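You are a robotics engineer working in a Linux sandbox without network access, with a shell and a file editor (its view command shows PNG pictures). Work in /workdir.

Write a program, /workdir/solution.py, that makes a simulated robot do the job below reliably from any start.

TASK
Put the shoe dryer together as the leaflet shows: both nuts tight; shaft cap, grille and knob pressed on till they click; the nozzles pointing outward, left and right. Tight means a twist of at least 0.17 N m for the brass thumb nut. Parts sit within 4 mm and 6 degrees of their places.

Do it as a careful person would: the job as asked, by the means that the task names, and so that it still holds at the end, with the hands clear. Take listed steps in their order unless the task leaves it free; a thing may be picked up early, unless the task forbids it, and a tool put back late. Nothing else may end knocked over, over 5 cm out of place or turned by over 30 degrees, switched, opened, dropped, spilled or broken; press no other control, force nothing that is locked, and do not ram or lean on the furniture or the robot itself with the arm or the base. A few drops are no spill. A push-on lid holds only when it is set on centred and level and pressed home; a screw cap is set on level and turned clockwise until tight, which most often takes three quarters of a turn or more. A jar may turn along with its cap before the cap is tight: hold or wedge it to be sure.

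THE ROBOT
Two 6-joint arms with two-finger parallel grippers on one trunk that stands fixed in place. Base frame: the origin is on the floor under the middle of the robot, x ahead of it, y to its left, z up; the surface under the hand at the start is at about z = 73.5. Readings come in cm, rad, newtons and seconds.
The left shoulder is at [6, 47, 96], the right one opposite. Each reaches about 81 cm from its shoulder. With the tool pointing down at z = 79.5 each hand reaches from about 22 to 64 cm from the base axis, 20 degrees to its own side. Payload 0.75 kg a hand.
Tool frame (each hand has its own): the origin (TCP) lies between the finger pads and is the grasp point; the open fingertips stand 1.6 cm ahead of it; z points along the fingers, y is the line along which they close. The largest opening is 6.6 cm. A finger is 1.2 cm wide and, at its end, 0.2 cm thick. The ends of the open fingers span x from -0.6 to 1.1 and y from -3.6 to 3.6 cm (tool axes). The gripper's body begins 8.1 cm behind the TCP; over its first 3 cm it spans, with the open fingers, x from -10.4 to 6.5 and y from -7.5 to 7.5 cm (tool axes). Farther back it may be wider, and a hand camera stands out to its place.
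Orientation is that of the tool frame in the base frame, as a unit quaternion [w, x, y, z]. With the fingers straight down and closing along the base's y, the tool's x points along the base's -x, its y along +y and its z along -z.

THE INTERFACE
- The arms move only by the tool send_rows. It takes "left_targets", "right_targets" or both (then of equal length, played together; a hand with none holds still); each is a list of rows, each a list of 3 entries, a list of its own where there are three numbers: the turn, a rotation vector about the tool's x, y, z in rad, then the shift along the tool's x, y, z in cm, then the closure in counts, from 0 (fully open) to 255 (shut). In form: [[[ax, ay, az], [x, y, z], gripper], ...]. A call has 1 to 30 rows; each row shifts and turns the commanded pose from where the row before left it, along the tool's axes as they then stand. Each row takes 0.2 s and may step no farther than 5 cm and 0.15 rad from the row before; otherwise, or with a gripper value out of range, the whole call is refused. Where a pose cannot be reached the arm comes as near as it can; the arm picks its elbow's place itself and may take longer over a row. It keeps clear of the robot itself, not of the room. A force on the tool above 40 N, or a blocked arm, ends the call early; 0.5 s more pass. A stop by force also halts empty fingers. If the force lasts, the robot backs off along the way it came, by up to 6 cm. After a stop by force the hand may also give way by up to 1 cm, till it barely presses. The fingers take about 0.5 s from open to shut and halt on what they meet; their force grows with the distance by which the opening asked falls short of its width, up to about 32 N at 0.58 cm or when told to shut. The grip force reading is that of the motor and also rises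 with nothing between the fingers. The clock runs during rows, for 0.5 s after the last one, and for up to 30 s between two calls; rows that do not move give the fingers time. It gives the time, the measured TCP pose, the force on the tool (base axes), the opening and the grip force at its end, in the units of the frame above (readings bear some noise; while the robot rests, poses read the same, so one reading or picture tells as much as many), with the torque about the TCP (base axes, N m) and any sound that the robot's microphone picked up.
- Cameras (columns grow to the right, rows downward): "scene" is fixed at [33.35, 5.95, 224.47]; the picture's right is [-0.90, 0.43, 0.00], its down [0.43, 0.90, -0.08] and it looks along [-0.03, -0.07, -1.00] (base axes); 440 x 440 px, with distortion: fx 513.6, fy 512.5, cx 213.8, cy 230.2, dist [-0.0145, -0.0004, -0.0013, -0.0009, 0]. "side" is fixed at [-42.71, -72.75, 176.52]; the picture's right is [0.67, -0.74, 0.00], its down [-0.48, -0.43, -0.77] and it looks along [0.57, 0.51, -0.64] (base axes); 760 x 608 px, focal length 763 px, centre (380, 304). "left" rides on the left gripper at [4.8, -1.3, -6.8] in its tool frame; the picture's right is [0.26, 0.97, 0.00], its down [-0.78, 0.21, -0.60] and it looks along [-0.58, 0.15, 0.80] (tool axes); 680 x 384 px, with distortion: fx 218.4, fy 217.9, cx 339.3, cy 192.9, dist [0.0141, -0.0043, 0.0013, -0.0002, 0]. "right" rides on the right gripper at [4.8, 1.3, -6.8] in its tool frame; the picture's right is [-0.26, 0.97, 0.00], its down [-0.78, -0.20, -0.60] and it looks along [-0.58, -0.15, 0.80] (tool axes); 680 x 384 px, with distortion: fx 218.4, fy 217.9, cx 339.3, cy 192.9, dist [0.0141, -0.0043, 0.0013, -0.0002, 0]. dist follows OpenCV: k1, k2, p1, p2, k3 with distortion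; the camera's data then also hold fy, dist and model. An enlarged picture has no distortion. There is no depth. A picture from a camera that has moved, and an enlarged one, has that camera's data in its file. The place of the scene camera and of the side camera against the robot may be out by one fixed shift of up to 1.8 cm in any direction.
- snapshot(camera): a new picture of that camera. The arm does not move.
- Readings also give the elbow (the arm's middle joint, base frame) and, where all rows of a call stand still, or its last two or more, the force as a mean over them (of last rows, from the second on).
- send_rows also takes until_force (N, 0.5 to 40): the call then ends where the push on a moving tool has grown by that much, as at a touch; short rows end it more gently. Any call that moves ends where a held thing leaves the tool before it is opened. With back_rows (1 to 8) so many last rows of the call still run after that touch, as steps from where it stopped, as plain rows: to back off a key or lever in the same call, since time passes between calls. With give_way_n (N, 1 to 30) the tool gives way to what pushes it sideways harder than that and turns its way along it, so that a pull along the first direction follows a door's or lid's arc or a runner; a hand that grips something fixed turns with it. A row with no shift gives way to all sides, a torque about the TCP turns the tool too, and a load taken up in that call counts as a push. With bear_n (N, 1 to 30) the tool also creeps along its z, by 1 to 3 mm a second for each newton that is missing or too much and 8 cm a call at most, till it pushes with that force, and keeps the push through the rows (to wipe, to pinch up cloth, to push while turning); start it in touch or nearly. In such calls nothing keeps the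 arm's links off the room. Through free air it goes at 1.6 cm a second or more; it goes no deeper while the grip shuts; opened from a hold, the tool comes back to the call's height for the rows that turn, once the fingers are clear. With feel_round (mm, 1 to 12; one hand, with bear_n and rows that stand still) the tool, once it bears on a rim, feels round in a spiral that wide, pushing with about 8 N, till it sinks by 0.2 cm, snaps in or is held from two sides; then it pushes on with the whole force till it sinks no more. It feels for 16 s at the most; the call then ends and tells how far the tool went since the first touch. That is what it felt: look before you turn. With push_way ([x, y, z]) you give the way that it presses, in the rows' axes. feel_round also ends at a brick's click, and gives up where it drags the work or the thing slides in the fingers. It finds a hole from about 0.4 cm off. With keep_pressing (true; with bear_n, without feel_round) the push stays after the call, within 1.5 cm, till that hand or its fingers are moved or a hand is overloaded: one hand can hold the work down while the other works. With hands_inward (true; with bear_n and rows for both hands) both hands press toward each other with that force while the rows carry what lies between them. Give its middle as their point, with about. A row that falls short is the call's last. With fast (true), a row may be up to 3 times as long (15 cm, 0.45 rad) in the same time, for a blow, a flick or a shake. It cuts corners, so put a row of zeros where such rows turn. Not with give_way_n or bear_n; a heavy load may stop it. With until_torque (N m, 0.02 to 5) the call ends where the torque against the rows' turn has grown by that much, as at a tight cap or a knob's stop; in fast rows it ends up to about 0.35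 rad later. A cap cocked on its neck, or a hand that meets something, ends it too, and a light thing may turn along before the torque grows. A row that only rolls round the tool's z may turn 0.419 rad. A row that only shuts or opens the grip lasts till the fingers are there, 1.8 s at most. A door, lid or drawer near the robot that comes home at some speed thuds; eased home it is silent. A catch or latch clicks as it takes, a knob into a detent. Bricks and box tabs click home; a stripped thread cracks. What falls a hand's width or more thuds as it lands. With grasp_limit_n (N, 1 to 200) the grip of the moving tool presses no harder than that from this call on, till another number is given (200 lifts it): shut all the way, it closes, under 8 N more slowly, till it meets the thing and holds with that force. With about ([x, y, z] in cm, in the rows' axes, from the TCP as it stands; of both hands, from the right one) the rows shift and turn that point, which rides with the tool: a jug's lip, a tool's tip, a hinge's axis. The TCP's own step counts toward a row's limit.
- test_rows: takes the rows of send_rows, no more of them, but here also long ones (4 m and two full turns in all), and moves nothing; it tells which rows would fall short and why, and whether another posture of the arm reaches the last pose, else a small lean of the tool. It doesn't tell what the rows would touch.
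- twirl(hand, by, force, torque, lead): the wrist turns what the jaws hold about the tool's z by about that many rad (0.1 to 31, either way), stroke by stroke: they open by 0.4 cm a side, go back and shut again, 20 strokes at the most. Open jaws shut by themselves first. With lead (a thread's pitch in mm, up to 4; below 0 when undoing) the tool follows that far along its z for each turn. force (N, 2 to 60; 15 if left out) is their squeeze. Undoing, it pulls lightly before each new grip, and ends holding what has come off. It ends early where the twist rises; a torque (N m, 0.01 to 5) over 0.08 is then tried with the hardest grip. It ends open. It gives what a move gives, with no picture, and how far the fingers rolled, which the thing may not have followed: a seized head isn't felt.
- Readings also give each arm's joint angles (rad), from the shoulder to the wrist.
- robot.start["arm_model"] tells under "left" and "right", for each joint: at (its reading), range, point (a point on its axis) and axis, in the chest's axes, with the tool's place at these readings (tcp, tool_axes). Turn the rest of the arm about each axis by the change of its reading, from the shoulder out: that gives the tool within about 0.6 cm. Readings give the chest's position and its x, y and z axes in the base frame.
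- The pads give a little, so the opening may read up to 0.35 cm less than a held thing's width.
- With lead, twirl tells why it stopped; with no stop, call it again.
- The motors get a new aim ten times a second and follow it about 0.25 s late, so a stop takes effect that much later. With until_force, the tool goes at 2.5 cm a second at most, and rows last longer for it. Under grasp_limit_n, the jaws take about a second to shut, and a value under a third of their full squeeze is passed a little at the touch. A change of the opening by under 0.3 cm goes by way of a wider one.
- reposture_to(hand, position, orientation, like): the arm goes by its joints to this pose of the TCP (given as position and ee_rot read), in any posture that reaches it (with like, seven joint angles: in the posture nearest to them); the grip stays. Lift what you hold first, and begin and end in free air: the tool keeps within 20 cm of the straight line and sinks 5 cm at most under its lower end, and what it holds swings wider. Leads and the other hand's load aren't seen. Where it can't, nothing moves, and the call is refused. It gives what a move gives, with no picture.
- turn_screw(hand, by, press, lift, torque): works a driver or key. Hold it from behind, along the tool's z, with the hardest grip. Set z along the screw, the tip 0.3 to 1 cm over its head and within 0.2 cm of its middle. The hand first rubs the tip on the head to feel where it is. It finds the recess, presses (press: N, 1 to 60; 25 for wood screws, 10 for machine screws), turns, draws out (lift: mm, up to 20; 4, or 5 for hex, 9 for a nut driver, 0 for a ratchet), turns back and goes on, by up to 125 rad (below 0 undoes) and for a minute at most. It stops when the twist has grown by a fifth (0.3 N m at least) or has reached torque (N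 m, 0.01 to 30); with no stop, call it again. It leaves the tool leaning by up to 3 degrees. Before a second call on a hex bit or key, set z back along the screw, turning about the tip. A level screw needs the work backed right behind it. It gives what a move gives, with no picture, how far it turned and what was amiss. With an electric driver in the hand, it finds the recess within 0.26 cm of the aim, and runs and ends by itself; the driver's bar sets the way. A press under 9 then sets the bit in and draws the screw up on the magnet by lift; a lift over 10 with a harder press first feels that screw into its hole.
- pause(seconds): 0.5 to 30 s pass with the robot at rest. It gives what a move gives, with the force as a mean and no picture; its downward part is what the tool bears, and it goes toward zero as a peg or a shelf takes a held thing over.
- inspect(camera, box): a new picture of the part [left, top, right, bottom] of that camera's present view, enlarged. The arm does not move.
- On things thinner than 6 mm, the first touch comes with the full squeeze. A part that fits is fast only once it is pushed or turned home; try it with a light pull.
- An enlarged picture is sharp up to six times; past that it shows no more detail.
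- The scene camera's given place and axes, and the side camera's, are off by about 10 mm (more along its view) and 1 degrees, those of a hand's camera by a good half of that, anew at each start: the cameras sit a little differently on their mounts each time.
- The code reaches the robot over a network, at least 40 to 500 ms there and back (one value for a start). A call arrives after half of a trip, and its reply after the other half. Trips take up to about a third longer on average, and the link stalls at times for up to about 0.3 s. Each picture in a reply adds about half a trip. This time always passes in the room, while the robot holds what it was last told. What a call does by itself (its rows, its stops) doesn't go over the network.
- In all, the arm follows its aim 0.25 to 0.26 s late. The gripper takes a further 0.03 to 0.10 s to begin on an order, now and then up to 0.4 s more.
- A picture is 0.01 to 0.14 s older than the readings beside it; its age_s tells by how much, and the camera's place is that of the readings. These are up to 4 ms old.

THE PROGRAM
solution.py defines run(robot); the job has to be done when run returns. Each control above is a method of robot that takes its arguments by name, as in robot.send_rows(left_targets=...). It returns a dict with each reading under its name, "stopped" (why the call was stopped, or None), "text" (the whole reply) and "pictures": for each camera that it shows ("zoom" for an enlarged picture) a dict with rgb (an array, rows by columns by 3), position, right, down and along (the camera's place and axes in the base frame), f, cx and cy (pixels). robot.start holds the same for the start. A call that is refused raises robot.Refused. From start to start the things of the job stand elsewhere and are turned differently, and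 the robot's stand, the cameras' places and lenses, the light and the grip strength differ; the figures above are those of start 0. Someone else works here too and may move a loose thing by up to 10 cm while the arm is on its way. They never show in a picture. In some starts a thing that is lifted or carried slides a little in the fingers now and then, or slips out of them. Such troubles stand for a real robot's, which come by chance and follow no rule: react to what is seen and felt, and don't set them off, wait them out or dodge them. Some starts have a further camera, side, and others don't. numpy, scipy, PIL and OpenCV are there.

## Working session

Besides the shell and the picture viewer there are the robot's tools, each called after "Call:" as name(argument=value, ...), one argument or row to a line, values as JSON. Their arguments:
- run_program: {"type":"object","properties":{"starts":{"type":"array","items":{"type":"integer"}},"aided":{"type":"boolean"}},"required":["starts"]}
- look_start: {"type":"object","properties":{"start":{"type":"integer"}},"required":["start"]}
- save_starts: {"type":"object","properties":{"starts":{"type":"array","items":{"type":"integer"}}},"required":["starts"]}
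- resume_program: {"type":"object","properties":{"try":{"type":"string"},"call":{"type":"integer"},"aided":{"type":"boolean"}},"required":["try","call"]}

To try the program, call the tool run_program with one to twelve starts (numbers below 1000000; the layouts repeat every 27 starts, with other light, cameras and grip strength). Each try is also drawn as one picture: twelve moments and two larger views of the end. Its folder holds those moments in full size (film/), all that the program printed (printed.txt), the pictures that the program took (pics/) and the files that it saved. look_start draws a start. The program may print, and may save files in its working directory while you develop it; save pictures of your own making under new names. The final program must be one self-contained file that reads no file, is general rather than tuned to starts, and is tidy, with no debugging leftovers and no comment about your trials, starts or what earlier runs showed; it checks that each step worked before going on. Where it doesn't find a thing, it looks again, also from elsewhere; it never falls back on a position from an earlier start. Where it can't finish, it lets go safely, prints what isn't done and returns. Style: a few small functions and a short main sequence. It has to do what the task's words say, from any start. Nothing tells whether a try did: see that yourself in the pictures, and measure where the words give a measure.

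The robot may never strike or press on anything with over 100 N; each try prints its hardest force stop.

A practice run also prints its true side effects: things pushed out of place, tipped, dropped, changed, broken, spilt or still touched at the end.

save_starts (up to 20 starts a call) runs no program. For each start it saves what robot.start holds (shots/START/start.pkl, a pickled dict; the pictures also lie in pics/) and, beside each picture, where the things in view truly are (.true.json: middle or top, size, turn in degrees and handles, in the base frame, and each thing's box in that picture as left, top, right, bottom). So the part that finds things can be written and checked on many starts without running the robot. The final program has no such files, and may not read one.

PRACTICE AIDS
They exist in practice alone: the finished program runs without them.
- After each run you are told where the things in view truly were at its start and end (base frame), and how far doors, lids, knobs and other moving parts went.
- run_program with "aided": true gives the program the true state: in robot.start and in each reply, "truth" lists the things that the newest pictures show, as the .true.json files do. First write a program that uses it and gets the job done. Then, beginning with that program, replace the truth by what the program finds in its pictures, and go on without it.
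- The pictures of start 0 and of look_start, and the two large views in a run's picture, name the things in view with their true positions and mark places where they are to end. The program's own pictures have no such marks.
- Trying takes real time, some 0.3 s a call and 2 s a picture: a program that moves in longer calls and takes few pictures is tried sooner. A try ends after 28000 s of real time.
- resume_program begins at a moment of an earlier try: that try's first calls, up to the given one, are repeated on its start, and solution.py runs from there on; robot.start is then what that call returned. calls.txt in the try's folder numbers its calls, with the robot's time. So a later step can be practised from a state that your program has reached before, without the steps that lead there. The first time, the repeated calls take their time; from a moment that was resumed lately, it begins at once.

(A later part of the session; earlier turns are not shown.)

View /workdir/v/a.png

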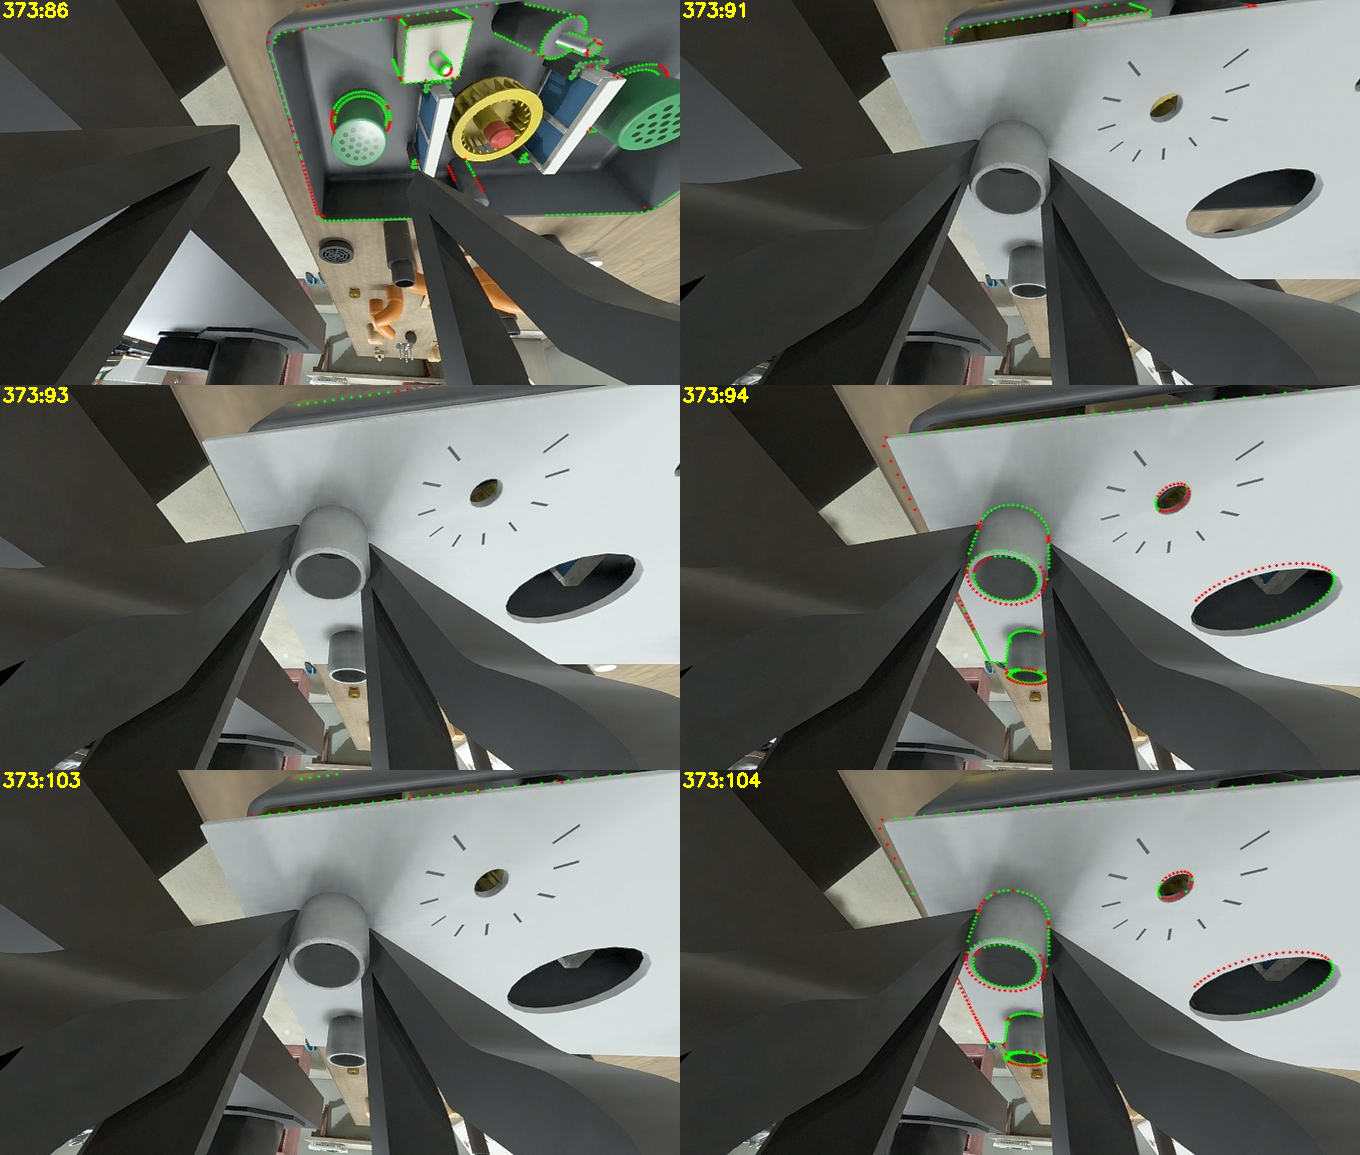

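```bash
cd /workdir && ls src && wc -l src/*.py && cat src/h_bench.py
```

```text
a_geom.py
b_models.py
c_track.py
d_chain.py
e_arm.py
f_find.py
g_plan.py
h_bench.py
i_cell.py
j_hands.py
k_job.py
   245 src/a_geom.py
   144 src/b_models.py
   211 src/c_track.py
   160 src/d_chain.py
   208 src/e_arm.py
   232 src/f_find.py
   188 src/g_plan.py
   293 src/h_bench.py
   302 src/i_cell.py
   500 src/j_hands.py
   171 src/k_job.py
  2654 total


# ---------------------------------------------------------------- planning moves

Slot = collections.namedtuple("Slot", "kind place rim")
SLOTS = {  # each part's place on the housing, and the height at which it first meets its seat
    "fan": [Slot("fan", flat(0, 0, 1.8), 4.75)],
    "cap": [Slot("cap", flat(0, 0, 4.0), 4.75)],
    "filter": [Slot("filter", flat(x, y, 0.6, math.pi / 2), 3.4) for x, y in GUIDES],
    "pot": [Slot("pot", flat(x, y, 0.6), 1.5) for x, y in RINGS],
    "lid": [Slot("lid", flat(0, 0, RIM), 7.85)],
    "nut": [Slot("nut", flat(x, y, DECK + THREAD), 7.85) for x, y in STUDS],
    "grille": [Slot("grille", flat(0, 0, DECK - 0.28), DECK)],
    "knob": [Slot("knob", flat(*TIMER, DECK), 7.3)],
    "tube": [Slot("long tube" if y > 0 else "short tube", flat(x, y, DECK), 8.6) for x, y in SPIGOTS],
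    "nozzle": [Slot("nozzle", flat(x, y, z - SPIGOT, math.pi * (x < 0)), z)
               for x, y in SPIGOTS for z in [DECK + (14.2 if y > 0 else 8.2)]],
}
ALL_SLOTS = [slot for slots in SLOTS.values() for slot in slots]
Move = collections.namedtuple("Move", "cost thing side pick goal slot")
NO_MOVE = Move(np.inf, None, None, None, None, None)


def cheapest(moves):
    return min(moves, key=lambda move: move.cost, default=NO_MOVE)


def tippy(kind, T):
    """A cost for setting a thing down so that it may topple or roll."""
    return TIPPY.get(kind, 0) if T[2, 2] > 0.9 else 4 * (kind == "nut")


def box_gaps(T, points):
    """How far the points lie outside the footprint of a housing at T."""
    local = abs((points - T[..., None, :2, 3]) @ T[..., :2, :2]) - (13.5, 7.5)
    return norm(np.maximum(local, 0), axis=-1) + np.minimum(local.max(-1), 0)


class Bench:
    """What stands where, and how it can be moved."""

    def __init__(self, chains):
        self.chains, self.things, self.reserved, self.failed, self.ghosts, self.strays = chains, [], [], [], [], set()
        self.ground, self.table = np.full(Terrain.SIZE, TABLE - 0.1, np.float32), np.zeros(Terrain.SIZE, bool)
        self.grid = table_grid(Terrain.CELL, *[(a + 0.1, a + Terrain.CELL * n) for a, n in zip(Terrain.LOW, Terrain.SIZE)])

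    def all(self, kind):
        return [thing for thing in self.things if thing.kind == kind]

    def loose(self, kind=None):
        return [t for t in self.things if t.kind in GRIPS and t.slot is None and kind in (None, t.kind)]

    def missing(self, kind):
        return KINDS[kind].count - len(self.all(kind))

    @property
    def housing(self):
        return self.all("housing")[0]

    def fitted(self, slot):
        return next((thing for thing in self.things if thing.slot is slot), None)

    def on_housing(self, thing):
        return box_gaps(self.housing.T, thing.middle()[None, :2])[0] < 0.5

    def aloft(self, thing):
        """Whether a thing lies on the housing or, being the lid, on anything else."""
        return self.on_housing(thing) or thing.kind == "lid" and thing.T[2, 3] > TABLE + 0.6

    def hear(self, snapped, place):
        """Note that the snap-on part nearest to a place has gone home, or come off."""
        thing = min((t for t in self.things if t.kind in SNAPPING), key=lambda t: norm(t.middle() - place), default=None)
        if thing and thing.slot:
            thing.fast = snapped

    def furnish(self):
        """Add the filters' stand, and lift what stands on the rack or seems sunk in the table."""
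        filters = self.all("filter")
        if len(filters) == 2 and not self.all("stand") and norm(filters[0].middle() - filters[1].middle()) < 6:
            x, y, _ = (filters[0].middle() + filters[1].middle()) / 2
            self.things.append(Thing("stand", flat(x, y, TABLE, yaw_of(filters[0].T))))
        for thing in self.loose():
            thing.T = max(thing.T, resting(thing.kind, thing.T, 0), key=lambda T: T[2, 3])
        for rack, thing in itertools.product(self.all("rack"), self.loose()):
            if (abs(carry(inv(rack.T), thing.T[:3, 3])) < (12.9, 2.7, 2)).all() and thing.T[2, 2] > 0.98:
                thing.T[2, 3] = TABLE + 0.8

    def terrain(self, *without):
        hulls = [hull for thing in self.things if thing not in without for hull in thing.hulls()]
        return Terrain(self.ground, PLATFORM.hulls + hulls, self.failed)

    def options(self, kind, T, terrain, extra=0):
        return {side: best_turns(chain, kind, T, terrain, extra) for side, chain in self.chains.items()}

    def seatings(self, kind, goal, terrain, extra=0):
        """Per arm, the cost of seating a part with each grip."""
        return {side: cost + seating_costs(kind) for side, (cost, _) in self.options(kind, goal, terrain, extra).items()}

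    def strokes(self, T, terrain):
        """The best way to spin a nut at T: its cost, the arm, the tool's first pose and the free angle."""
        spins, ways = np.linspace(-2.7, 2.7, 19), []
        for (side, chain), lean in itertools.product(self.chains.items(), (0, 3, 6)):
            x, y, _ = T[:3, 3] - chain.shoulder
            axis = pose(T[:3, 3] + 0.65 * UP, about_z(math.atan2(y, x)) @ about_y(-lean * DEG) @ DOWNWARD)
            tools = np.array([axis @ flat(0, 0, 0, spin) @ pose(-PADS) for spin in spins])
            cost = efforts(chain, tools, terrain, 3.8)
            ways += [(cost[k:k + n + 1].mean() + lean / 2 + 20 / n, side, tools[k], spins[k + n] - spins[k])
                     for n in (13, 10, 7, 4) for k in range(len(spins) - n)]
        return min(ways, key=lambda way: way[0])

    def joined(self, thing, picks, puts, goal, slot=None):
        moves = []
        for side, (cost, tools) in picks.items():
            best = np.argmin(cost + puts[side])
            moves.append(Move(cost[best] + puts[side][best], thing, side, tools[best], goal, slot))
        return cheapest(moves)

    def direct(self, thing, slot, terrain):
        goal = self.housing.T @ slot.place
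        return self.joined(thing, self.options(thing.kind, thing.T, terrain),
                           self.seatings(thing.kind, goal, terrain), goal, slot)

    def relay(self, thing, slot, terrain):
        """The best move to a free seat, in any turn, from which the thing can go on to the slot."""
        kind, moves = thing.kind, []
        picks, seats = self.options(kind, thing.T, terrain), self.seatings(kind, self.housing.T @ slot.place, terrain)
        for other, yaw in itertools.product(ALL_SLOTS, range(0, 360, 45) if kind == "nozzle" else [0]):
            stop = other._replace(place=other.place @ flat(0, 0, 0, yaw * DEG))
            if other.kind == kind and not self.fitted(other) and norm(self.housing.T @ stop.place - thing.T) > 0.6:
                puts = self.seatings(kind, self.housing.T @ stop.place, terrain)
                move = self.joined(thing, picks, puts, self.housing.T @ stop.place, stop)
                moves.append(move._replace(cost=move.cost + min((puts[side] + seats[side]).min() for side in SIDES)))
        return cheapest(moves)

    def free_spots(self, thing, terrain, shun):
        """Roomy places on the table within easy reach, with what speaks against each."""
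        bare = (terrain.levels[0] < TABLE) & self.table
        for T in self.reserved:
            bare &= box_gaps(T, self.grid[..., :2]) > 1.5
        room = Terrain.CELL * cv2.distanceTransform(bare.astype(np.uint8), cv2.DIST_L2, 3)[::8, ::8]
        places = self.grid[::8, ::8]
        room = room - norm(thing.shape.corners[:, :2], axis=1).max()
        far = np.min([norm(places - chain.shoulder, axis=2) for chain in self.chains.values()], 0)
        cost = 6 / room.clip(0.1, 6) + 0.15 * np.maximum(far - 60, 0) + 0.3 * np.maximum(27 - places[..., 0], 0)
        cost[(room < 1.0) | (abs(places[..., 1]) > 54) | (far > 72)] = np.inf
        for place in shun:
            cost += 0.5 * np.maximum(16 - norm(places[..., :2] - place[:2], axis=2), 0)
        while np.isfinite(cost.min()):
            best = np.unravel_index(cost.argmin(), cost.shape)
            yield cost[best], places[best]
            cost[norm(places - places[best], axis=2) < 6] = np.inf

    def detour(self, thing, goals, terrain, shun=()):
        """The best move to a spot on the table from which the thing can go on to one of the goals."""
        kind, moves = thing.kind, []
        picks = self.options(kind, thing.T, terrain)
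        if not any(np.isfinite(cost).any() for cost, _ in picks.values()):
            return NO_MOVE
        seats = [self.seatings(kind, goal, terrain) for goal in goals]
        for against, place in itertools.islice(self.free_spots(thing, terrain, shun), 24 if kind != "nozzle" else 9):
            for rest in rests_of(kind):
                T = resting(kind, shifted(rest, place), 0)
                puts = {side: cost for side, (cost, _) in self.options(kind, T, terrain).items()}
                move = self.joined(thing, picks, puts, T)
                onward = min((puts[side] + seat[side]).min() for side in SIDES for seat in seats)
                moves.append(move._replace(cost=move.cost + against + min(onward, 30 - 11 * T[2, 2]) + tippy(kind, T)))
        return cheapest(moves)

    def parking(self, thing, chain, held):
        """Where a held thing can be set down; if need be, just as it hangs in the hand."""
        terrain = self.terrain(thing)
        spots = [(against + tippy(thing.kind, rest), resting(thing.kind, shifted(rest, place), 0))
                 for against, place in itertools.islice(self.free_spots(thing, terrain, ()), 16)
                 for rest in rests_of(thing.kind)]
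        spots += [(against + 25, resting(thing.kind, pose(spot[:3, 3], about_z(yaw * DEG) @ DOWNWARD @ held[:3, :3]), 0.6))
                  for against, spot in spots[::len(rests_of(thing.kind))] for yaw in range(0, 360, 45)]
        turns = np.array([flat(0, 0, 0, a * DEG) for a in (range(0, 360, 12) if thing.kind in ROUND else [0])])
        return min(spots, key=lambda s: s[0] + efforts(chain, s[1] @ turns @ inv(held), terrain, opening(thing.kind)).min())[1]

    def goals(self, kind):
        base = self.reserved[-1] if self.reserved else self.housing.T
        return [base @ slot.place for slot in ALL_SLOTS if slot.kind == kind]

    def blocker(self, thing, goal, spared):
        """A loose thing that is in the way of picking this one up, or of seating it."""
        def possible(without):
            terrain = self.terrain(thing, *without)
            picks = self.options(thing.kind, thing.T, terrain)
            seats = [np.zeros(1)] if goal is None else self.seatings(thing.kind, goal, terrain).values()
            return min(cost.min() for cost, _ in picks.values()) + min(cost.min() for cost in seats) < 22

        ends = [thing.middle()] + ([] if goal is None else [goal[:3, 3]])
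        others = sorted((t for t in self.loose() if t not in spared and t.kind not in ("lid", "filter")),
                        key=lambda t: min(norm(t.middle() - end) for end in ends))[:8]
        if possible([]) or not possible(others):
            return None
        return next((t for t in others if possible([t])), None) or next(
            t for k, t in enumerate(others) if possible(others[:k + 1]))

    def aside(self, thing, shun, spared=()):
        """The next move toward getting a thing out of the way."""
        move = self.detour(thing, self.goals(thing.kind), self.terrain(thing), shun)
        other = None if move.cost < np.inf or len(spared) > 3 else self.blocker(thing, None, [thing, *spared])
        return self.aside(other, [thing.middle(), *shun], [thing, *spared]) if other else move

    def next_move(self, slot, brushed=()):
        """The next move toward filling a slot; if need be, one that brushes other loose parts."""
        goal, things = self.housing.T @ slot.place, self.loose(slot.kind)
        terrains = {thing: self.terrain(thing, *brushed) for thing in things}
        move = cheapest(self.direct(thing, slot, terrains[thing]) for thing in things)
        if move.cost < 16:
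            return move
        staged = cheapest(self.relay(thing, slot, terrains[thing]) for thing in things)
        if slot.kind not in TIPPY or staged.cost > 30:
            staged = cheapest([staged] + [self.detour(thing, [goal], terrains[thing]) for thing in things])
        if min(move.cost, staged.cost - 3) < 30:
            return move if move.cost < staged.cost + 3 else staged
        for thing in things:
            other = None if brushed else self.blocker(thing, goal, [thing])
            aside = self.aside(other, [thing.middle(), goal[:3, 3]], [thing]) if other else NO_MOVE
            if aside.cost < np.inf:
                return aside
        near = [t for t in self.loose() if min(norm(t.middle() - thing.middle()) for thing in things) < 9]
        best = cheapest([move, staged])
        return best if best.cost < np.inf or brushed else self.next_move(slot, near)

    def in_order(self, slots):
        """Those far from the arm that brings the parts first, and of these the low ones."""
        y = sum(thing.T[1, 3] for thing in self.loose(slots[0].kind))
        shoulder = self.chains["left" if y > 0 else "right"].shoulder
        return sorted(slots, key=lambda s: (-norm((self.housing.T @ s.place)[:2, 3] - shoulder[:2]) // 8, s.rim))

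    def toil(self, T, picks, cramps):
        """About what the job costs with the housing at T, given the costs of each pick and of each slot's tightness."""
        total = sum(min(self.strokes(T @ slot.place, None)[0], 60) for slot in SLOTS["nut"])
        for slot, cramp in zip(ALL_SLOTS, cramps):
            seats = self.seatings(slot.kind, T @ slot.place, None, cramp)
            direct = [(picks[thing][side][0] + seats[side]).min() for thing in self.loose(slot.kind) for side in SIDES]
            staged = min(seats[side].min() for side in SIDES) + (30 if slot.kind == "lid" else 12)
            total += 0.5 * min(*direct, staged, 100)
        return total

    def tugs(self, T, terrain):
        """The best way to slide the housing to T by the wall that leads."""
        way = (self.housing.T[:3, :3].T @ (T[:3, 3] - self.housing.T[:3, 3]))[:2]
        walls, moves = np.array([13.3, 7.3]), []
        front = np.argmax(abs(way) / walls)
        along = np.eye(2)[1 - front]
        for aside in (0, -1.3, 1.3, -2.6, 2.6):
            place = np.clip(way * walls[front] / abs(way[front]) + aside * along, 2 * along - walls, walls - 2 * along)
            grips = np.array([pinch(WALL, (*place, WALL.heights[0]), (turns + (1 - front) / 2) * math.pi, lean * DEG)
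                              for turns in (0, 1) for lean in range(-50, 51, 10)])
            for side, chain in self.chains.items():
                cost = efforts(chain, self.housing.T @ grips, terrain, 2.2) + efforts(chain, T @ grips, None, 2.2)
                tool = self.housing.T @ grips[cost.argmin()]
                moves.append(Move(cost.min() + 2 * abs(aside), self.housing, side, tool, T, None))
        return cheapest(moves)

    def swept(self, T):
        return [shifted(self.housing.T, k * (T - self.housing.T)[:3, 3]) for k in np.linspace(0, 1, 9)]

    def in_path(self, T, points):
        gaps = box_gaps(np.array(self.swept(T)), points[:, :2]).min(1)
        return gaps[1:].min() < min(gaps[0] - 0.1, 1.5)

    def best_site(self):
        """Where the housing should stand so that the arms can do every step."""
        start, fixed = self.housing.T, self.terrain(*self.loose(), *self.all("stand"))
        clear = self.terrain(self.housing, *self.loose(), *self.all("stand"))
        picks = {thing: self.options(thing.kind, thing.T, clear) for thing in self.loose()}
        box = Terrain(np.zeros_like(self.ground), self.housing.hulls())
        cramps = [crowding(start @ slot.place @ grips_of(slot.kind), box, opening(slot.kind)) for slot in ALL_SLOTS]
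        clutter = self.grid[::3, ::3][((self.ground > TABLE + 1) | ~self.table)[::3, ::3]]
        clutter = clutter[norm(clutter - start[:3, 3], axis=1) < 45]
        outlines = {t: carry(t.T, np.r_[t.shape.corners, t.shape.edges[::2, :3]]) for t in self.things if t is not self.housing}
        sites = []
        for dx, dy in itertools.product(np.arange(-24, 4, 2), np.arange(-18, 24, 2)):
            T = shifted(start, (dx, dy, 0))
            way = [t for t, points in outlines.items() if self.in_path(T, points)]
            if math.hypot(dx, dy) > 3 and all(t.kind in ROUND + ("nozzle",) for t in way) and not self.in_path(T, clutter):
                cost = 1 + 0.05 * math.hypot(dx, dy) + 2.5 * len(way) + 0.3 * self.tugs(T, fixed).cost
                sites += [(cost + self.toil(T, picks, cramps), T)] if cost < np.inf else []
        sites = sorted(sites, key=lambda site: site[0])[:14] + [(self.toil(start, picks, cramps), start)]
        return min(sites, key=lambda site: site[0] + self.shut_in(site[1]))[1]

    def shut_in(self, T):
        """A penalty for loose things that the closed housing at T would keep from being picked up."""
        hulls = [h for t in self.all("rack") for h in t.hulls()] + [h.moved(T) for h in SHAPES["closed housing"].hulls]
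        terrain = Terrain(self.ground, PLATFORM.hulls + hulls)
        near = [t for t in self.loose() if t.kind != "filter" and box_gaps(T, t.middle()[None, :2])[0] < 16
                and not self.in_path(T, carry(t.T, t.shape.corners))]
        costs = [min(cost.min() for cost, _ in self.options(t.kind, t.T, terrain).values()) for t in near]
        return sum(np.clip(cost - 5, 0, 40) for cost in costs)
```

```bash
cd /workdir && cat src/j_hands.py
```

```text
# ---------------------------------------------------------------- picking up and putting on

TIGHT_TWIST = 0.2
TOUCHES = {"nozzle": 1, "filter": 3, "grille": 3}
ATTEMPTS = {"nozzle": 10, "lid": 3}
THREAD_ANGLE = 39.0


def unspun(kind, T, like):
    """A round thing's pose T, turned about its axis to be nearest to another."""
    return pose(T[:3, 3], between(like[:3, 2], T[:3, 2]) @ like[:3, :3]) if kind in ROUND else T


def hover_over(thing, tool):
    """The tool drawn back till its fingertips are clear of the thing."""
    return backed(tool, 3.6 - carry(inv(tool) @ thing.T, thing.shape.corners)[:, 2].min())


def belief(view, thing, fit):
    """How well a fit is borne out; a nozzle must also show its colour."""
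    points = carry(fit.T, thing.shape.body)
    red, _, blue = view.sample(view.rgb, view.pixels(points)[None])[0].T + 5.0
    orange = (red > 2.1 * blue)[view.free(points)]
    share = orange.mean() if thing.kind == "nozzle" and len(orange) > 5 else 1
    return fit.score * (fit.count >= 40) * min(1, share / 0.75)


def other_ways(bench, thing, T):
    """Poses that a thing seen poorly at T may have instead: a nozzle turned, a small part
    toppled, a tube cocked on its spigot."""
    if thing.kind in SMALL and not thing.slot:
        foot = carry(thing.T, thing.shape.corners)[:, 2].min() - TABLE
        ways = [np.eye(4)] + [flat(0, 0, 0, a * DEG) @ tipped(down) for down in FALLEN[thing.kind] for a in range(0, 360, 30)]
        return [resting(thing.kind, pose(carry(T, thing.shape.middle)) @ S @ pose(-thing.shape.middle), foot) for S in ways]
    if thing.kind == "nozzle" and T[2, 2] > 0.9:
        return [T @ flat(0, 0, 0, a * DEG) for a in range(20, 360, 20)]
    leans = [about_z(a * DEG)[0] * lean * DEG for lean in (10, 20) for a in range(0, 360, 45)]
    cocked = [nudged(thing.T, np.r_[0, 0, 0, lean], carry(thing.T, SPIGOT * UP)) for lean in leans]
    return cocked if "tube" in thing.kind and bench.on_housing(thing) else []


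def read_face(view, nut, on_table):
    """See whether a level nut shows its round bore or its square hub, and turn its pose over
    to agree; tell whether it shows either."""
    over = pose((0, 0, 2.22), DOWNWARD)
    upright = nut.T if nut.T[2, 2] > 0 else nut.T @ over
    bore = refine(MARKS["bore"], [view], upright, upright, doubt(0.05, 0.1), (4, 3, 2)).score
    hub = max(refine(MARKS["hub"], [view], T, T, doubt(0.05, (1, 1, 6)), (4, 3, 2)).score
              for a in range(0, 90, 10) for T in [upright @ over @ flat(0, 0, 0, a * DEG)])
    print("  face", round(bore, 2), round(hub, 2), round(nut.T[2, 2], 2))  #dbg
    if (hub - bore) * nut.T[2, 2] > 0.06:
        nut.T, sight = nut.T @ over, view.eye - nut.middle()
        nut.T = shifted(nut.T, on_table * sight * (resting("nut", nut.T) - nut.T)[2, 3] / sight[2])
    return max(bore, hub) > 0.12


def track(cell, arm, thing, reach, tilt=None, guesses=()):
    """Measure a resting thing's pose from close by; tell whether it was seen."""
    view = cell.screened(arm.look(thing.middle(), thing.shape.radius + reach), thing)
    tilt = tilt or (8 if thing.kind == "nozzle" else 0.7 if thing.T[2, 2] > 0.9 else 2)
    unsure, nearer = doubt((2, 2, 0.3), (tilt, tilt, 15)), unit(view.eye - thing.middle())
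    fits = [locate(thing.shape, [view], T, unsure, 0.4) for T in guesses]
    for depth in 0, 0.7, -0.7:
        fits.append(locate(thing.shape, [view], shifted(thing.T, depth * nearer), unsure, reach))
        if fits[-1].score > 0.55:
            break
    fit = max(fits, key=lambda fit: belief(view, thing, fit) + 0.04 * (fit in fits[:len(guesses)]))
    if belief(view, thing, fit) < 0.6:
        others = [locate(thing.shape, [view], T, unsure, 0.8, 1) for T in other_ways(cell.bench, thing, fit.T)]
        fit = max([fit] + others, key=lambda f: belief(view, thing, f) + 0.08 * (f is fit))
    print("  track", thing.kind, round(belief(view, thing, fit), 2), fit.count, round(fit.score, 2), offset(fit.T, thing.T)[:3], offset(fit.T, thing.T)[3:] / DEG)  #dbg
    show(view, (thing.shape, fit.T))  #dbg
    if belief(view, thing, fit) < 0.37:
        return False
    thing.T = unspun(thing.kind, fit.T, thing.T)
    if thing.kind == "nut" and not thing.slot and abs(thing.T[2, 2]) > 0.9:
        return read_face(view, thing, not cell.bench.on_housing(thing))
    return True


def expect(cell, arm, thing, reach, tilt=None):
    """Track a thing that has to be there."""
    if not track(cell, arm, thing, reach, tilt):
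        cell.bench.ghosts.append(thing)
        raise Trouble(f"the {thing.kind} is not where it was", thing)


def swung(arm, angles):
    """The load's poses after turning about the pads by these angles."""
    tool = arm.tool()
    return [nudged(arm.load.T, np.r_[0, 0, 0, a * DEG * tool[:3, 1]], carry(tool, PADS)) for a in angles]


def likeliest(fit, rivals, margin, toll):
    """A fit, unless a rival beats it by a margin and a toll for each radian between them."""
    return max([fit] + rivals, key=lambda f: f.score * min(1, f.count / (0.8 * fit.count + 1)) + margin * (f is fit)
               - toll * norm(offset(f.T, fit.T)[3:]))


def fit_load(arm, view, reach):
    """The load's pose in a view. A filter is seen edge-on, where the score hardly shows that it has turned."""
    thing, shape, axes = arm.load, arm.load.shape, arm.tool()[:3, :3]
    slips, swings = (0, -5, 5, -10, 10, -16, 16, -23, 23, -30, 30), range(40, 330, 12) if thing.kind in TOP_HEAVY else ()
    if thing.kind == "filter":
        fit = locate(shape, [view], thing.T, doubt((0.2, 0.08, 0.1), 1, axes))
        rivals = [locate(shape, [view], T, doubt((0.35, 0.1, 0.35), (1.5, 5, 1.5), axes)) for T in swung(arm, slips)]
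        fit, good = likeliest(fit, rivals, 0.1, 0.2), 0.36
    else:
        fit, good = locate(shape, [view], thing.T, doubt((0.4, 0.15, 0.3), (2, 3, 3), axes), reach), max(0.5, 0.85 * arm.match)
    for least, angles in (good, slips), (0.41, swings):
        if fit.score < least:
            rivals = [locate(shape, [view], T, doubt((1, 0.2, 1), 5, axes), 1.5, 1) for T in swung(arm, angles)]
            fit = likeliest(fit, rivals, 0.08, 0.5 * (thing.kind in SMALL))
    return fit


def check_hold(cell, arm, view=None, reach=0.6):
    """Measure how the load sits in the fingers; tell by what angle it has turned in them."""
    thing, before = arm.load, arm.load.T
    view = cell.screened(copy.copy(view or arm.look(thing.middle(), thing.shape.radius + 0.6)), thing)
    fit = fit_load(arm, view, reach)
    print("  hold", round(fit.score, 2), fit.count, arm.width, offset(inv(arm.tool()) @ fit.T, arm.held) * np.r_[1, 1, 1, [1 / DEG] * 3])  #dbg
    show(view, (thing.shape, fit.T))  #dbg
    if fit.score > 0.3:
        thing.T = unspun(thing.kind, fit.T, before)
        arm.held, arm.match = inv(arm.tool()) @ thing.T, fit.score
    angle = norm(offset(thing.T, before)[3:])
    if angle > 22 * DEG:
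        raise Trouble(f"the {thing.kind} has swung round in the fingers")
    return angle


def roomy_opening(cell, thing, tool, slacks):
    """The widest of these openings for which there is room round a thing."""
    terrain, tool = cell.bench.terrain(thing), raised(tool, 0.4)
    widths = [opening(thing.kind, slack) for slack in slacks]
    return max((w for w in widths if terrain.clearance(carry(tool, hand_points(w))) >= 0.4), default=opening(thing.kind))


def gripping(cell, thing, grip):
    """The tool's pose for a grip; on a nozzle, with the fingertips well clear of what it rests on."""
    tool, low = thing.T @ grip, max(TABLE - 0.2, carry(thing.T, thing.shape.corners)[:, 2].min())
    floor = low + (0.9 if cell.bench.on_housing(thing) else 0.5) if thing.kind == "nozzle" else 0
    return raised(tool, max(0, floor - carry(tool, hand_points(opening(thing.kind))[:12])[:, 2].min()))


def reach_for(cell, arm, thing, tool):
    """Bring the open fingers round a thing, watching it on the way; tell whether the grip still suits it."""
    grip, tilt = inv(thing.T) @ tool, 5 if cell.bench.aloft(thing) and not thing.slot else None
    arm.closure = closure_for(roomy_opening(cell, thing, tool, (1.1, 1.45, 1.8)))
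    cell.travel(arm, raised(hover_over(thing, tool), 1))
    for look, reach in enumerate((2.0, 1.0, 0.6, 0.6)):
        before = thing.middle()
        expect(cell, arm, thing, reach, tilt)
        if norm(offset(thing.T @ grip, tool)[3:]) > 25 * DEG:
            return False
        tool = gripping(cell, thing, grip)
        arm.glide(hover_over(thing, tool))
        if look and norm(thing.middle() - before) < 0.3:
            break
    arm.glide(backed(tool, 1.4), 1.0, until_force=12)
    if arm.ease(tool, 8) > (1.0 if thing.kind in TOP_HEAVY + ("pot",) else 0.6):
        arm.glide(hover_over(thing, arm.tool()), 1.0)
        raise Trouble(f"the fingers do not get round the {thing.kind}")
    print("  at pick", offset(arm.tool(), tool)[:3])  #dbg
    return True


def pick(cell, arm, thing):
    arm.load, arm.held, arm.match = thing, inv(arm.tool()) @ thing.T, 0.7
    arm.grip(0)
    arm.follow(cell.rising(arm, arm.tool(), 4))
    arm.snapped, arm.balks = False, 0
    check_hold(cell, arm)


def tool_for(cell, arm, goal):
    """The tool's pose that brings the load to the goal, in the handiest of its like turns."""
    kind = arm.load.kind
    turns = range(0, 360, 6) if kind in ROUND else [0, 180] if kind == "filter" else [0]
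    tools = np.array([goal @ flat(0, 0, 0, a * DEG) @ inv(arm.held) for a in turns])
    for terrain, lift in ((cell.bench.terrain(arm.load), 0), (cell.bench.terrain(arm.load), 0.8), (None, 0.8)):
        cost = efforts(arm.chain, raised(tools, lift), terrain, opening(kind))
        if cost.min() < np.inf:
            return tools[cost.argmin()]
    return tools[norm(arm.chain.wrist(tools), axis=1).argmin()]


def goal_for(cell, slot, like):
    """The slot's pose, in the one of its equal turns that is nearest to another pose."""
    goals = [cell.bench.housing.T @ slot.place @ flat(0, 0, 0, a) for a in (0, math.pi * (slot.kind == "filter"))]
    return unspun(slot.kind, min(goals, key=lambda T: norm(T - like)), like)


def tube_under(cell, slot):
    """The tube that a nozzle's slot lies on."""
    return next(cell.bench.fitted(tube) for tube in SLOTS["tube"] if norm((tube.place - slot.place)[:2, 3]) < 1)


def sight_seat(cell, arm, slot):
    """The slot's pose and the load's, measured in one enlarged view."""
    goal = goal_for(cell, slot, arm.load.T)
    rim = raised(goal, slot.rim - slot.place[2, 3])[:3, 3]
    view = arm.look((rim + arm.load.middle()) / 2, arm.load.shape.radius + 1.5 + norm(rim - arm.load.middle()) / 2)
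    check_hold(cell, arm, view, 0.3)
    if slot.kind == "nozzle":
        base = tube_under(cell, slot)
        shape, view, unsure, reach = base.shape, cell.screened(view, base), doubt((0.4, 0.4, 0.15), 0.7), 0.8
    else:
        base, (shape, view), unsure, reach = cell.bench.housing, cell.landmark(view), doubt((0.15, 0.15, 0.05), 0.2), 0.3
    fit = locate(shape, [view], base.T, unsure, reach)
    seen = unspun(base.kind, fit.T, base.T) @ inv(base.T) @ goal if fit.score > 0.3 else goal
    print("  seat", round(fit.score, 2), fit.count, offset(seen, goal)[:3], "load off", offset(arm.load.T, seen) * np.r_[1, 1, 1, [1 / DEG] * 3])  #dbg
    show(view, (shape, fit.T))  #dbg
    if fit.count > 150 and fit.score < 0.2 and slot.kind not in ("nozzle", "lid"):
        raise Trouble(f"the seat of the {slot.kind} is not where it was")
    if fit.count > 100 and fit.score < 0.35 and slot.kind == "nozzle":
        raise Trouble(f"the {base.kind} is not on its spigot", base)
    return seen


def poise(cell, arm, slot, height):
    """Bring the load this high over its slot; tell the slot's pose as it is seen from there."""
    goal = sight_seat(cell, arm, slot)
    for _ in range(3):
        arm.glide(raised(goal, height) @ inv(arm.held), 0.7)
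        goal = sight_seat(cell, arm, slot)
        if norm((goal - arm.load.T)[:2, 3]) < 0.7:
            break
    return goal


class Hunch:
    """Where to try next for a seat, beside the place at which it was seen along a line of sight."""

    def __init__(self, sight, kind):
        steps = np.linspace(-0.8, 0.8, 41)
        self.spots, self.aim = np.stack(np.meshgrid(steps, steps), -1).reshape(-1, 2), np.zeros(2)
        error, self.capture = (0.3, 0.3) if kind == "nozzle" else (0.09, 0.16)
        spread = error ** 2 * np.eye(2) + 0.25 ** 2 * np.outer(sight[:2], sight[:2])
        self.odds = (1 + (self.spots @ inv(spread) * self.spots).sum(1) / 4) ** -3

    def rule_out(self, spot):
        far = norm(self.spots - spot, axis=1) / self.capture
        self.odds *= 1 - 0.6 * np.exp(-far ** 2)
        self.aim = self.spots[np.argmax(self.odds * np.exp(-far / 3))]


def creep(arm, goal, lift, calm, hunch):
    """Lower the load in small steps, steering it over its seat and feeling round; tell whether it went in.
    A nozzle is not slid about, since its tube would rock along."""
    kind, touches, aim = arm.load.kind, 0, hunch.aim
    inside = -0.7 if kind in TOP_HEAVY else -0.4
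    for step in range(45):
        miss, push = offset(goal, arm.load.T), arm.force[2] - calm
        height = -miss[2] - lift
        print("     ", step, -miss[:2], round(height, 2), arm.force, miss[3:] / DEG, aim)  #dbg
        if arm.snapped or height < inside:
            return arm.snapped or norm(miss[:2]) < 0.9
        jammed = (touches or push > 5) and norm(arm.force[:2]) > 15 or push > 9 and height > 0.6
        if jammed or touches > TOUCHES.get(kind, 14):
            break
        if push > 5 and height < 0.6:
            inside, touches = inside if touches or kind in TOP_HEAVY else height - 0.22, touches + 1
            hunch.rule_out(-miss[:2])
            aim = aim if kind == "nozzle" else hunch.aim
        aside, tilt = miss[:2] + aim, miss[3:] - np.clip(miss[3:], -0.6 * DEG, 0.6 * DEG)
        over = touches or height < -0.1 or norm(aside) < 0.08 + 0.004 * step + 0.5 * max(height - 0.2, 0)
        sink = np.interp(push, (2, 5, 8, 11), (-max(0.14, 0.3 * height), -0.04, 0, 0.1)) if over else 0
        arm.nudge(np.r_[0.7 * aside, sink, 0.4 * tilt], arm.load.T[:3, 3])
    return kind in SNAPPING and height < (0.2 if kind == "grille" else -0.2)


def lower(arm, point, level, calm):
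    """Take a point of the tool straight down till it clicks or bears on something at about this level."""
    goal = np.r_[carry(arm.tool(), point)[:2], level]
    for _ in range(20):
        miss = goal - carry(arm.tool(), point)
        print("   lower", -miss, arm.force)  #dbg
        if arm.snapped or arm.force[2] - calm > 5 or miss[2] > 0.8:
            break
        aside = 0.7 * (miss[:2] - np.clip(miss[:2], -0.12, 0.12))
        arm.nudge(np.r_[aside, np.clip(0.4 * miss[2], -0.6, -0.15), 0, 0, 0], carry(arm.tool(), point))


def press(cell, arm, level, lift, calm):
    """Push the load down till it clicks or sits; tell whether it is in."""
    thing = arm.load
    if thing.kind == "filter" and check_hold(cell, arm) > 3 * DEG:
        return False
    lower(arm, arm.held[:3, 3], level, calm)
    for force in range(6, 18 if thing.kind in SNAPPING else 8 if thing.kind in TOP_HEAVY else 14, 2):
        if arm.snapped or thing.kind not in SNAPPING and thing.T[2, 3] < level + 0.25:
            break
        arm.bear(force * UP, arm.held[:3, 3])
        print("   press", force, round(thing.T[2, 3] - level, 2), arm.force, arm.lag / DEG)  #dbg
    if arm.snapped:
        return True
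    check_hold(cell, arm)
    print("   in", round(thing.T[2, 3] - level, 2), thing.T[:3, 2])  #dbg
    upright = angle_between(thing.T[:3, 2], UP) < 5 * DEG
    return upright and -0.5 < thing.T[2, 3] - level < np.clip(0.45, 0.33 * lift, 0.6 * lift)


def let_go(cell, arm):
    """Open as wide as there is room, and draw back. The least pull would undo a click, so that push stays on."""
    thing, arm.load = arm.load, None
    if not arm.snapped:
        arm.relax()
    arm.grip(roomy_opening(cell, thing, arm.tool(), [1.1] if thing.kind == "cap" else (1.1, 1.5, 2.0, 2.6)))
    arm.glide(hover_over(thing, arm.tool()), 1.0)
    thing.fast = arm.snapped and thing.kind in SNAPPING


def put_down(cell, arm, goal):
    thing, tool = arm.load, tool_for(cell, arm, goal)
    goal, arm.snapped = tool @ arm.held, False
    cell.travel(arm, raised(tool, 3))
    check_hold(cell, arm)
    calm = arm.calm()
    arm.glide(raised(goal, 1) @ inv(arm.held), 1.0, until_force=10)
    lower(arm, arm.held[:3, 3], goal[2, 3], calm)
    if thing.T[2, 3] > goal[2, 3] + 1 + arm.balks ** 2:
        arm.balks += 1
        raise Trouble(f"something keeps the {thing.kind} off the table")
    let_go(cell, arm)
    if not track(cell, arm, thing, 1.5):
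        raise Trouble(f"the {thing.kind} did not stay where it was put", thing)


def insert(cell, arm, slot):
    """Bring the load to its slot and put it in."""
    lift, hunch = slot.rim - slot.place[2, 3], None
    for attempt in range(ATTEMPTS.get(slot.kind, 7)):
        above = raised(tool_for(cell, arm, cell.bench.housing.T @ slot.place), lift + 3)
        if not attempt or norm((above - arm.tool())[:3, 3]) > 1.5:
            cell.travel(arm, above)
        if slot.kind != "lid" and not cell.keep_sight(arm):
            continue
        goal, calm = poise(cell, arm, slot, lift + 0.8), arm.calm()
        hunch = hunch or Hunch(unit((goal - arm.camera())[:3, 3]), slot.kind)
        cell.calibration.doubt_housing(0.1, 0.2 * DEG)
        if creep(arm, goal, lift, calm, hunch) and press(cell, arm, goal[2, 3], lift, calm):
            return
        arm.glide(raised(arm.tool(), goal[2, 3] + lift + 3 - arm.load.T[2, 3]), 0.7)
    raise Trouble(f"the {slot.kind} does not go in", tube_under(cell, slot) if slot.kind == "nozzle" else None)


def confirm(cell, arm, thing, slot):
    """Look at a thing that should be in its slot, and note it as fitted if it is; tell whether it was seen."""
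    if slot.kind != "lid":
        cell.sight_housing(arm, 3)
    goal = goal_for(cell, slot, thing.T)
    guesses = [goal @ flat(0, 0, 0, a * DEG) for a in ((0, -10, 10, -22, 22) if slot.kind == "nozzle" else [0])]
    if not thing.fast and not track(cell, arm, thing, 1.0, 2.5, guesses):
        return False
    goal = goal_for(cell, slot, thing.T)
    miss = offset(thing.T, goal, thing.shape.middle)
    print("  FINAL", thing.kind, thing.fast, miss * np.r_[1, 1, 1, [1 / DEG] * 3])  #dbg
    sits = norm(miss[:2]) < 0.8 and miss[2] < 0.5 and abs(miss[3:]).max() < 4.5 * DEG
    if thing.fast or sits:
        thing.slot, thing.T = slot, goal
    elif norm(miss[:2]) < 0.8:
        thing.T[2, 3] = max(thing.T[2, 3], goal[2, 3])
    return True


def mount(cell, arm, slot):
    """Fit the load into its slot, let go and see that it sits."""
    thing = arm.load
    insert(cell, arm, slot)
    let_go(cell, arm)
    if not confirm(cell, arm, thing, slot):
        raise Trouble(f"the {thing.kind} is not to be seen in its place", thing)
    if not thing.slot:
        raise Trouble(f"the {thing.kind} does not sit right")


def push_home(cell, thing):
    """Press a seated part with the shut fingertips till it clicks."""
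    top, before = thing.shape.corners[:, 2].max(), thing.T
    arm, tool = cell.approach(gazes(carry(thing.T, top * UP), [0]) @ pose(-TIPS), 0, thing)
    if not cell.keep_sight(arm):
        return
    arm.glide(raised(thing.T @ inv(before) @ tool, 1), 0.7)
    arm.glide(raised(thing.T @ inv(before) @ tool, 0.7))
    arm.snapped = False
    lower(arm, TIPS, thing.T[2, 3] + top, arm.calm())
    for force in range(6, 32, 2):
        if not arm.snapped:
            arm.bear(force * UP, TIPS)
            print("   push", force, carry(arm.tool(), TIPS) - carry(thing.T, top * UP), arm.force)  #dbg
    arm.relax()
    arm.glide(raised(arm.tool(), 3), 1.0)
    thing.fast = arm.snapped
    if not thing.fast:
        thing.slot = None
        raise Trouble(f"the {thing.kind} does not click")


def nut_pose(cell, nut):
    """Where a nut should be on its stud after the turns that it has had."""
    return raised(goal_for(cell, nut.slot, nut.T), -THREAD * min(1, nut.turned / THREAD_ANGLE))


def wrench(arm, place, idle):
    """Twist on in small steps with the hardest grip, stopping if the fingers slip; tell the twist that the nut stood."""
    arm.grip(0)
    aim, width, peak, firm = arm.q, arm.width, 0.0, arm.q[5]
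    for _ in range(14):
        print("    wrench", round(arm.q[5], 3), "twist", round(arm.twist, 2), "idle", round(idle, 2), arm.force, arm.width)  #dbg
        twist = arm.twist - max(idle, 0.02)
        peak, firm = max(peak, twist), firm if peak > 0.15 else arm.q[5]
        slipping = peak > 0.15 and twist < peak - 0.08 or arm.q[5] > firm + 0.2 or abs(arm.width - width) > 0.08
        if peak > 0.26 or slipping:
            break
        last, aim = aim, arm.pivoted(aim + np.eye(6)[5] * (0.1 if twist < 0.13 else 0.05), PADS, place)
        arm.lead(aim - last)
    return peak


def stroke(arm, nut, angle):
    """Grip the nut, turn it by up to this angle and open; tell whether it proved tight.
    Bearing down on it starts the thread and keeps the housing from turning along."""
    arm.relax()
    place, first = nut.T[:3, 3], arm.q[5]
    arm.sweep(first + 0.1, PADS, place)
    idle, stopped = arm.twist, None
    arm.grip(2.0)
    if arm.width > 2.2:
        arm.bear(4 * UP, PADS)
        stopped = arm.sweep(first + angle, PADS, place, until_torque=0.1)
    print("   stroke", round(nut.turned, 1), "twist", round(arm.twist, 2), "idle", round(idle, 2), arm.force, arm.width, arm.lag / DEG, str(stopped)[:150])  #dbg
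    tight = "torque" in (stopped or "") and wrench(arm, place, idle) > TIGHT_TWIST
    nut.turned += arm.q[5] - first - 0.1
    arm.relax()
    arm.grip(3.8)
    return tight


def tighten(cell, nut):
    """Run a nut down in strokes till it proves tight twice without turning freely in between."""
    top, nut.T, proofs = goal_for(cell, nut.slot, nut.T), nut_pose(cell, nut), 0
    cost, side, tool, angle = cell.bench.strokes(top, cell.bench.terrain(nut))
    if cost == np.inf:
        raise Trouble("no hand gets over the nut")
    print("TIGHTEN", side, round(cost, 1), angle, tool[:3, 2])  #dbg
    arm = cell.use(side)
    reach_for(cell, arm, nut, tool)
    first = arm.q[5]
    for _ in range(math.ceil(46 / angle) + 8):
        before = nut.turned
        proofs = stroke(arm, nut, angle) + proofs * int(nut.turned - before < 0.8 * angle)
        arm.sweep(first, PADS, nut.T[:3, 3])
        if proofs == 2 or not track(cell, arm, nut, 0.5):
            break
        centred = shifted(tool, (nut.T - top)[:3, 3] * (1, 1, 0))
        print("   nut", offset(nut.T, nut_pose(cell, nut))[:3], "tool", offset(arm.tool(), centred, PADS) * np.r_[1, 1, 1, [1 / DEG] * 3])  #dbg
        for _ in range(3):
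            if norm(offset(arm.tool(), centred, PADS) * (1, 1, 1, 7, 7, 7)) > 0.4:
                arm.glide(centred, 0.5)
    arm.glide(hover_over(nut, arm.tool()), 1.0)
    cell.calibration.doubt_housing(0.3, 1 * DEG)
    cell.sight_housing(arm, 3)
    seat = raised(goal_for(cell, nut.slot, nut.T), -THREAD)
    if not track(cell, arm, nut, 1.0, 0.7, [seat]):
        raise Trouble("the nut is not on its stud", nut)
    print("  TIGHT", proofs, round(nut.turned, 1), offset(nut.T, seat)[:3])  #dbg
    nut.fast = proofs == 2 and (nut.T[2, 3] < seat[2, 3] + 0.4 or nut.turned > 0.85 * THREAD_ANGLE)
    nut.T = seat
    if not nut.fast:
        raise Trouble("the nut is not tight yet", nut if nut.turned > 1.7 * THREAD_ANGLE else None)


def tug(cell, site):
    """Slide the housing to the site by one of its walls."""
    housing = cell.bench.housing
    site = pose(site[:3, 3], housing.T[:3, :3])
    move = cell.bench.tugs(site, cell.bench.terrain())
    if move.cost == np.inf:
        raise Trouble("no hand gets at the housing's wall")
    arm, grip = cell.use(move.side), inv(housing.T) @ move.pick
    arm.closure = closure_for(2.2)
    cell.travel(arm, backed(move.pick, 5))
    if not cell.keep_sight(arm):
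        raise Trouble("the housing is not where it was")
    arm.glide(backed(housing.T @ grip, 3))
    if arm.ease(housing.T @ grip, 8) < 0.7:
        arm.grip(0)
        grip = inv(housing.T) @ arm.tool()
        arm.glide(site @ grip, 1.0)
        print("  tugged", offset(arm.tool(), site @ grip) * np.r_[1, 1, 1, [1 / DEG] * 3], arm.force, arm.reply["stopped"])  #dbg
        arm.relax()
        cell.calibration.doubt_housing(1.5, 6 * DEG, arm.tool() @ inv(grip))
        cell.shift_housing(cell.calibration.housing())
        arm.grip(2.2)
    arm.glide(backed(arm.tool(), 5))
    cell.study_housing(move.side)
```

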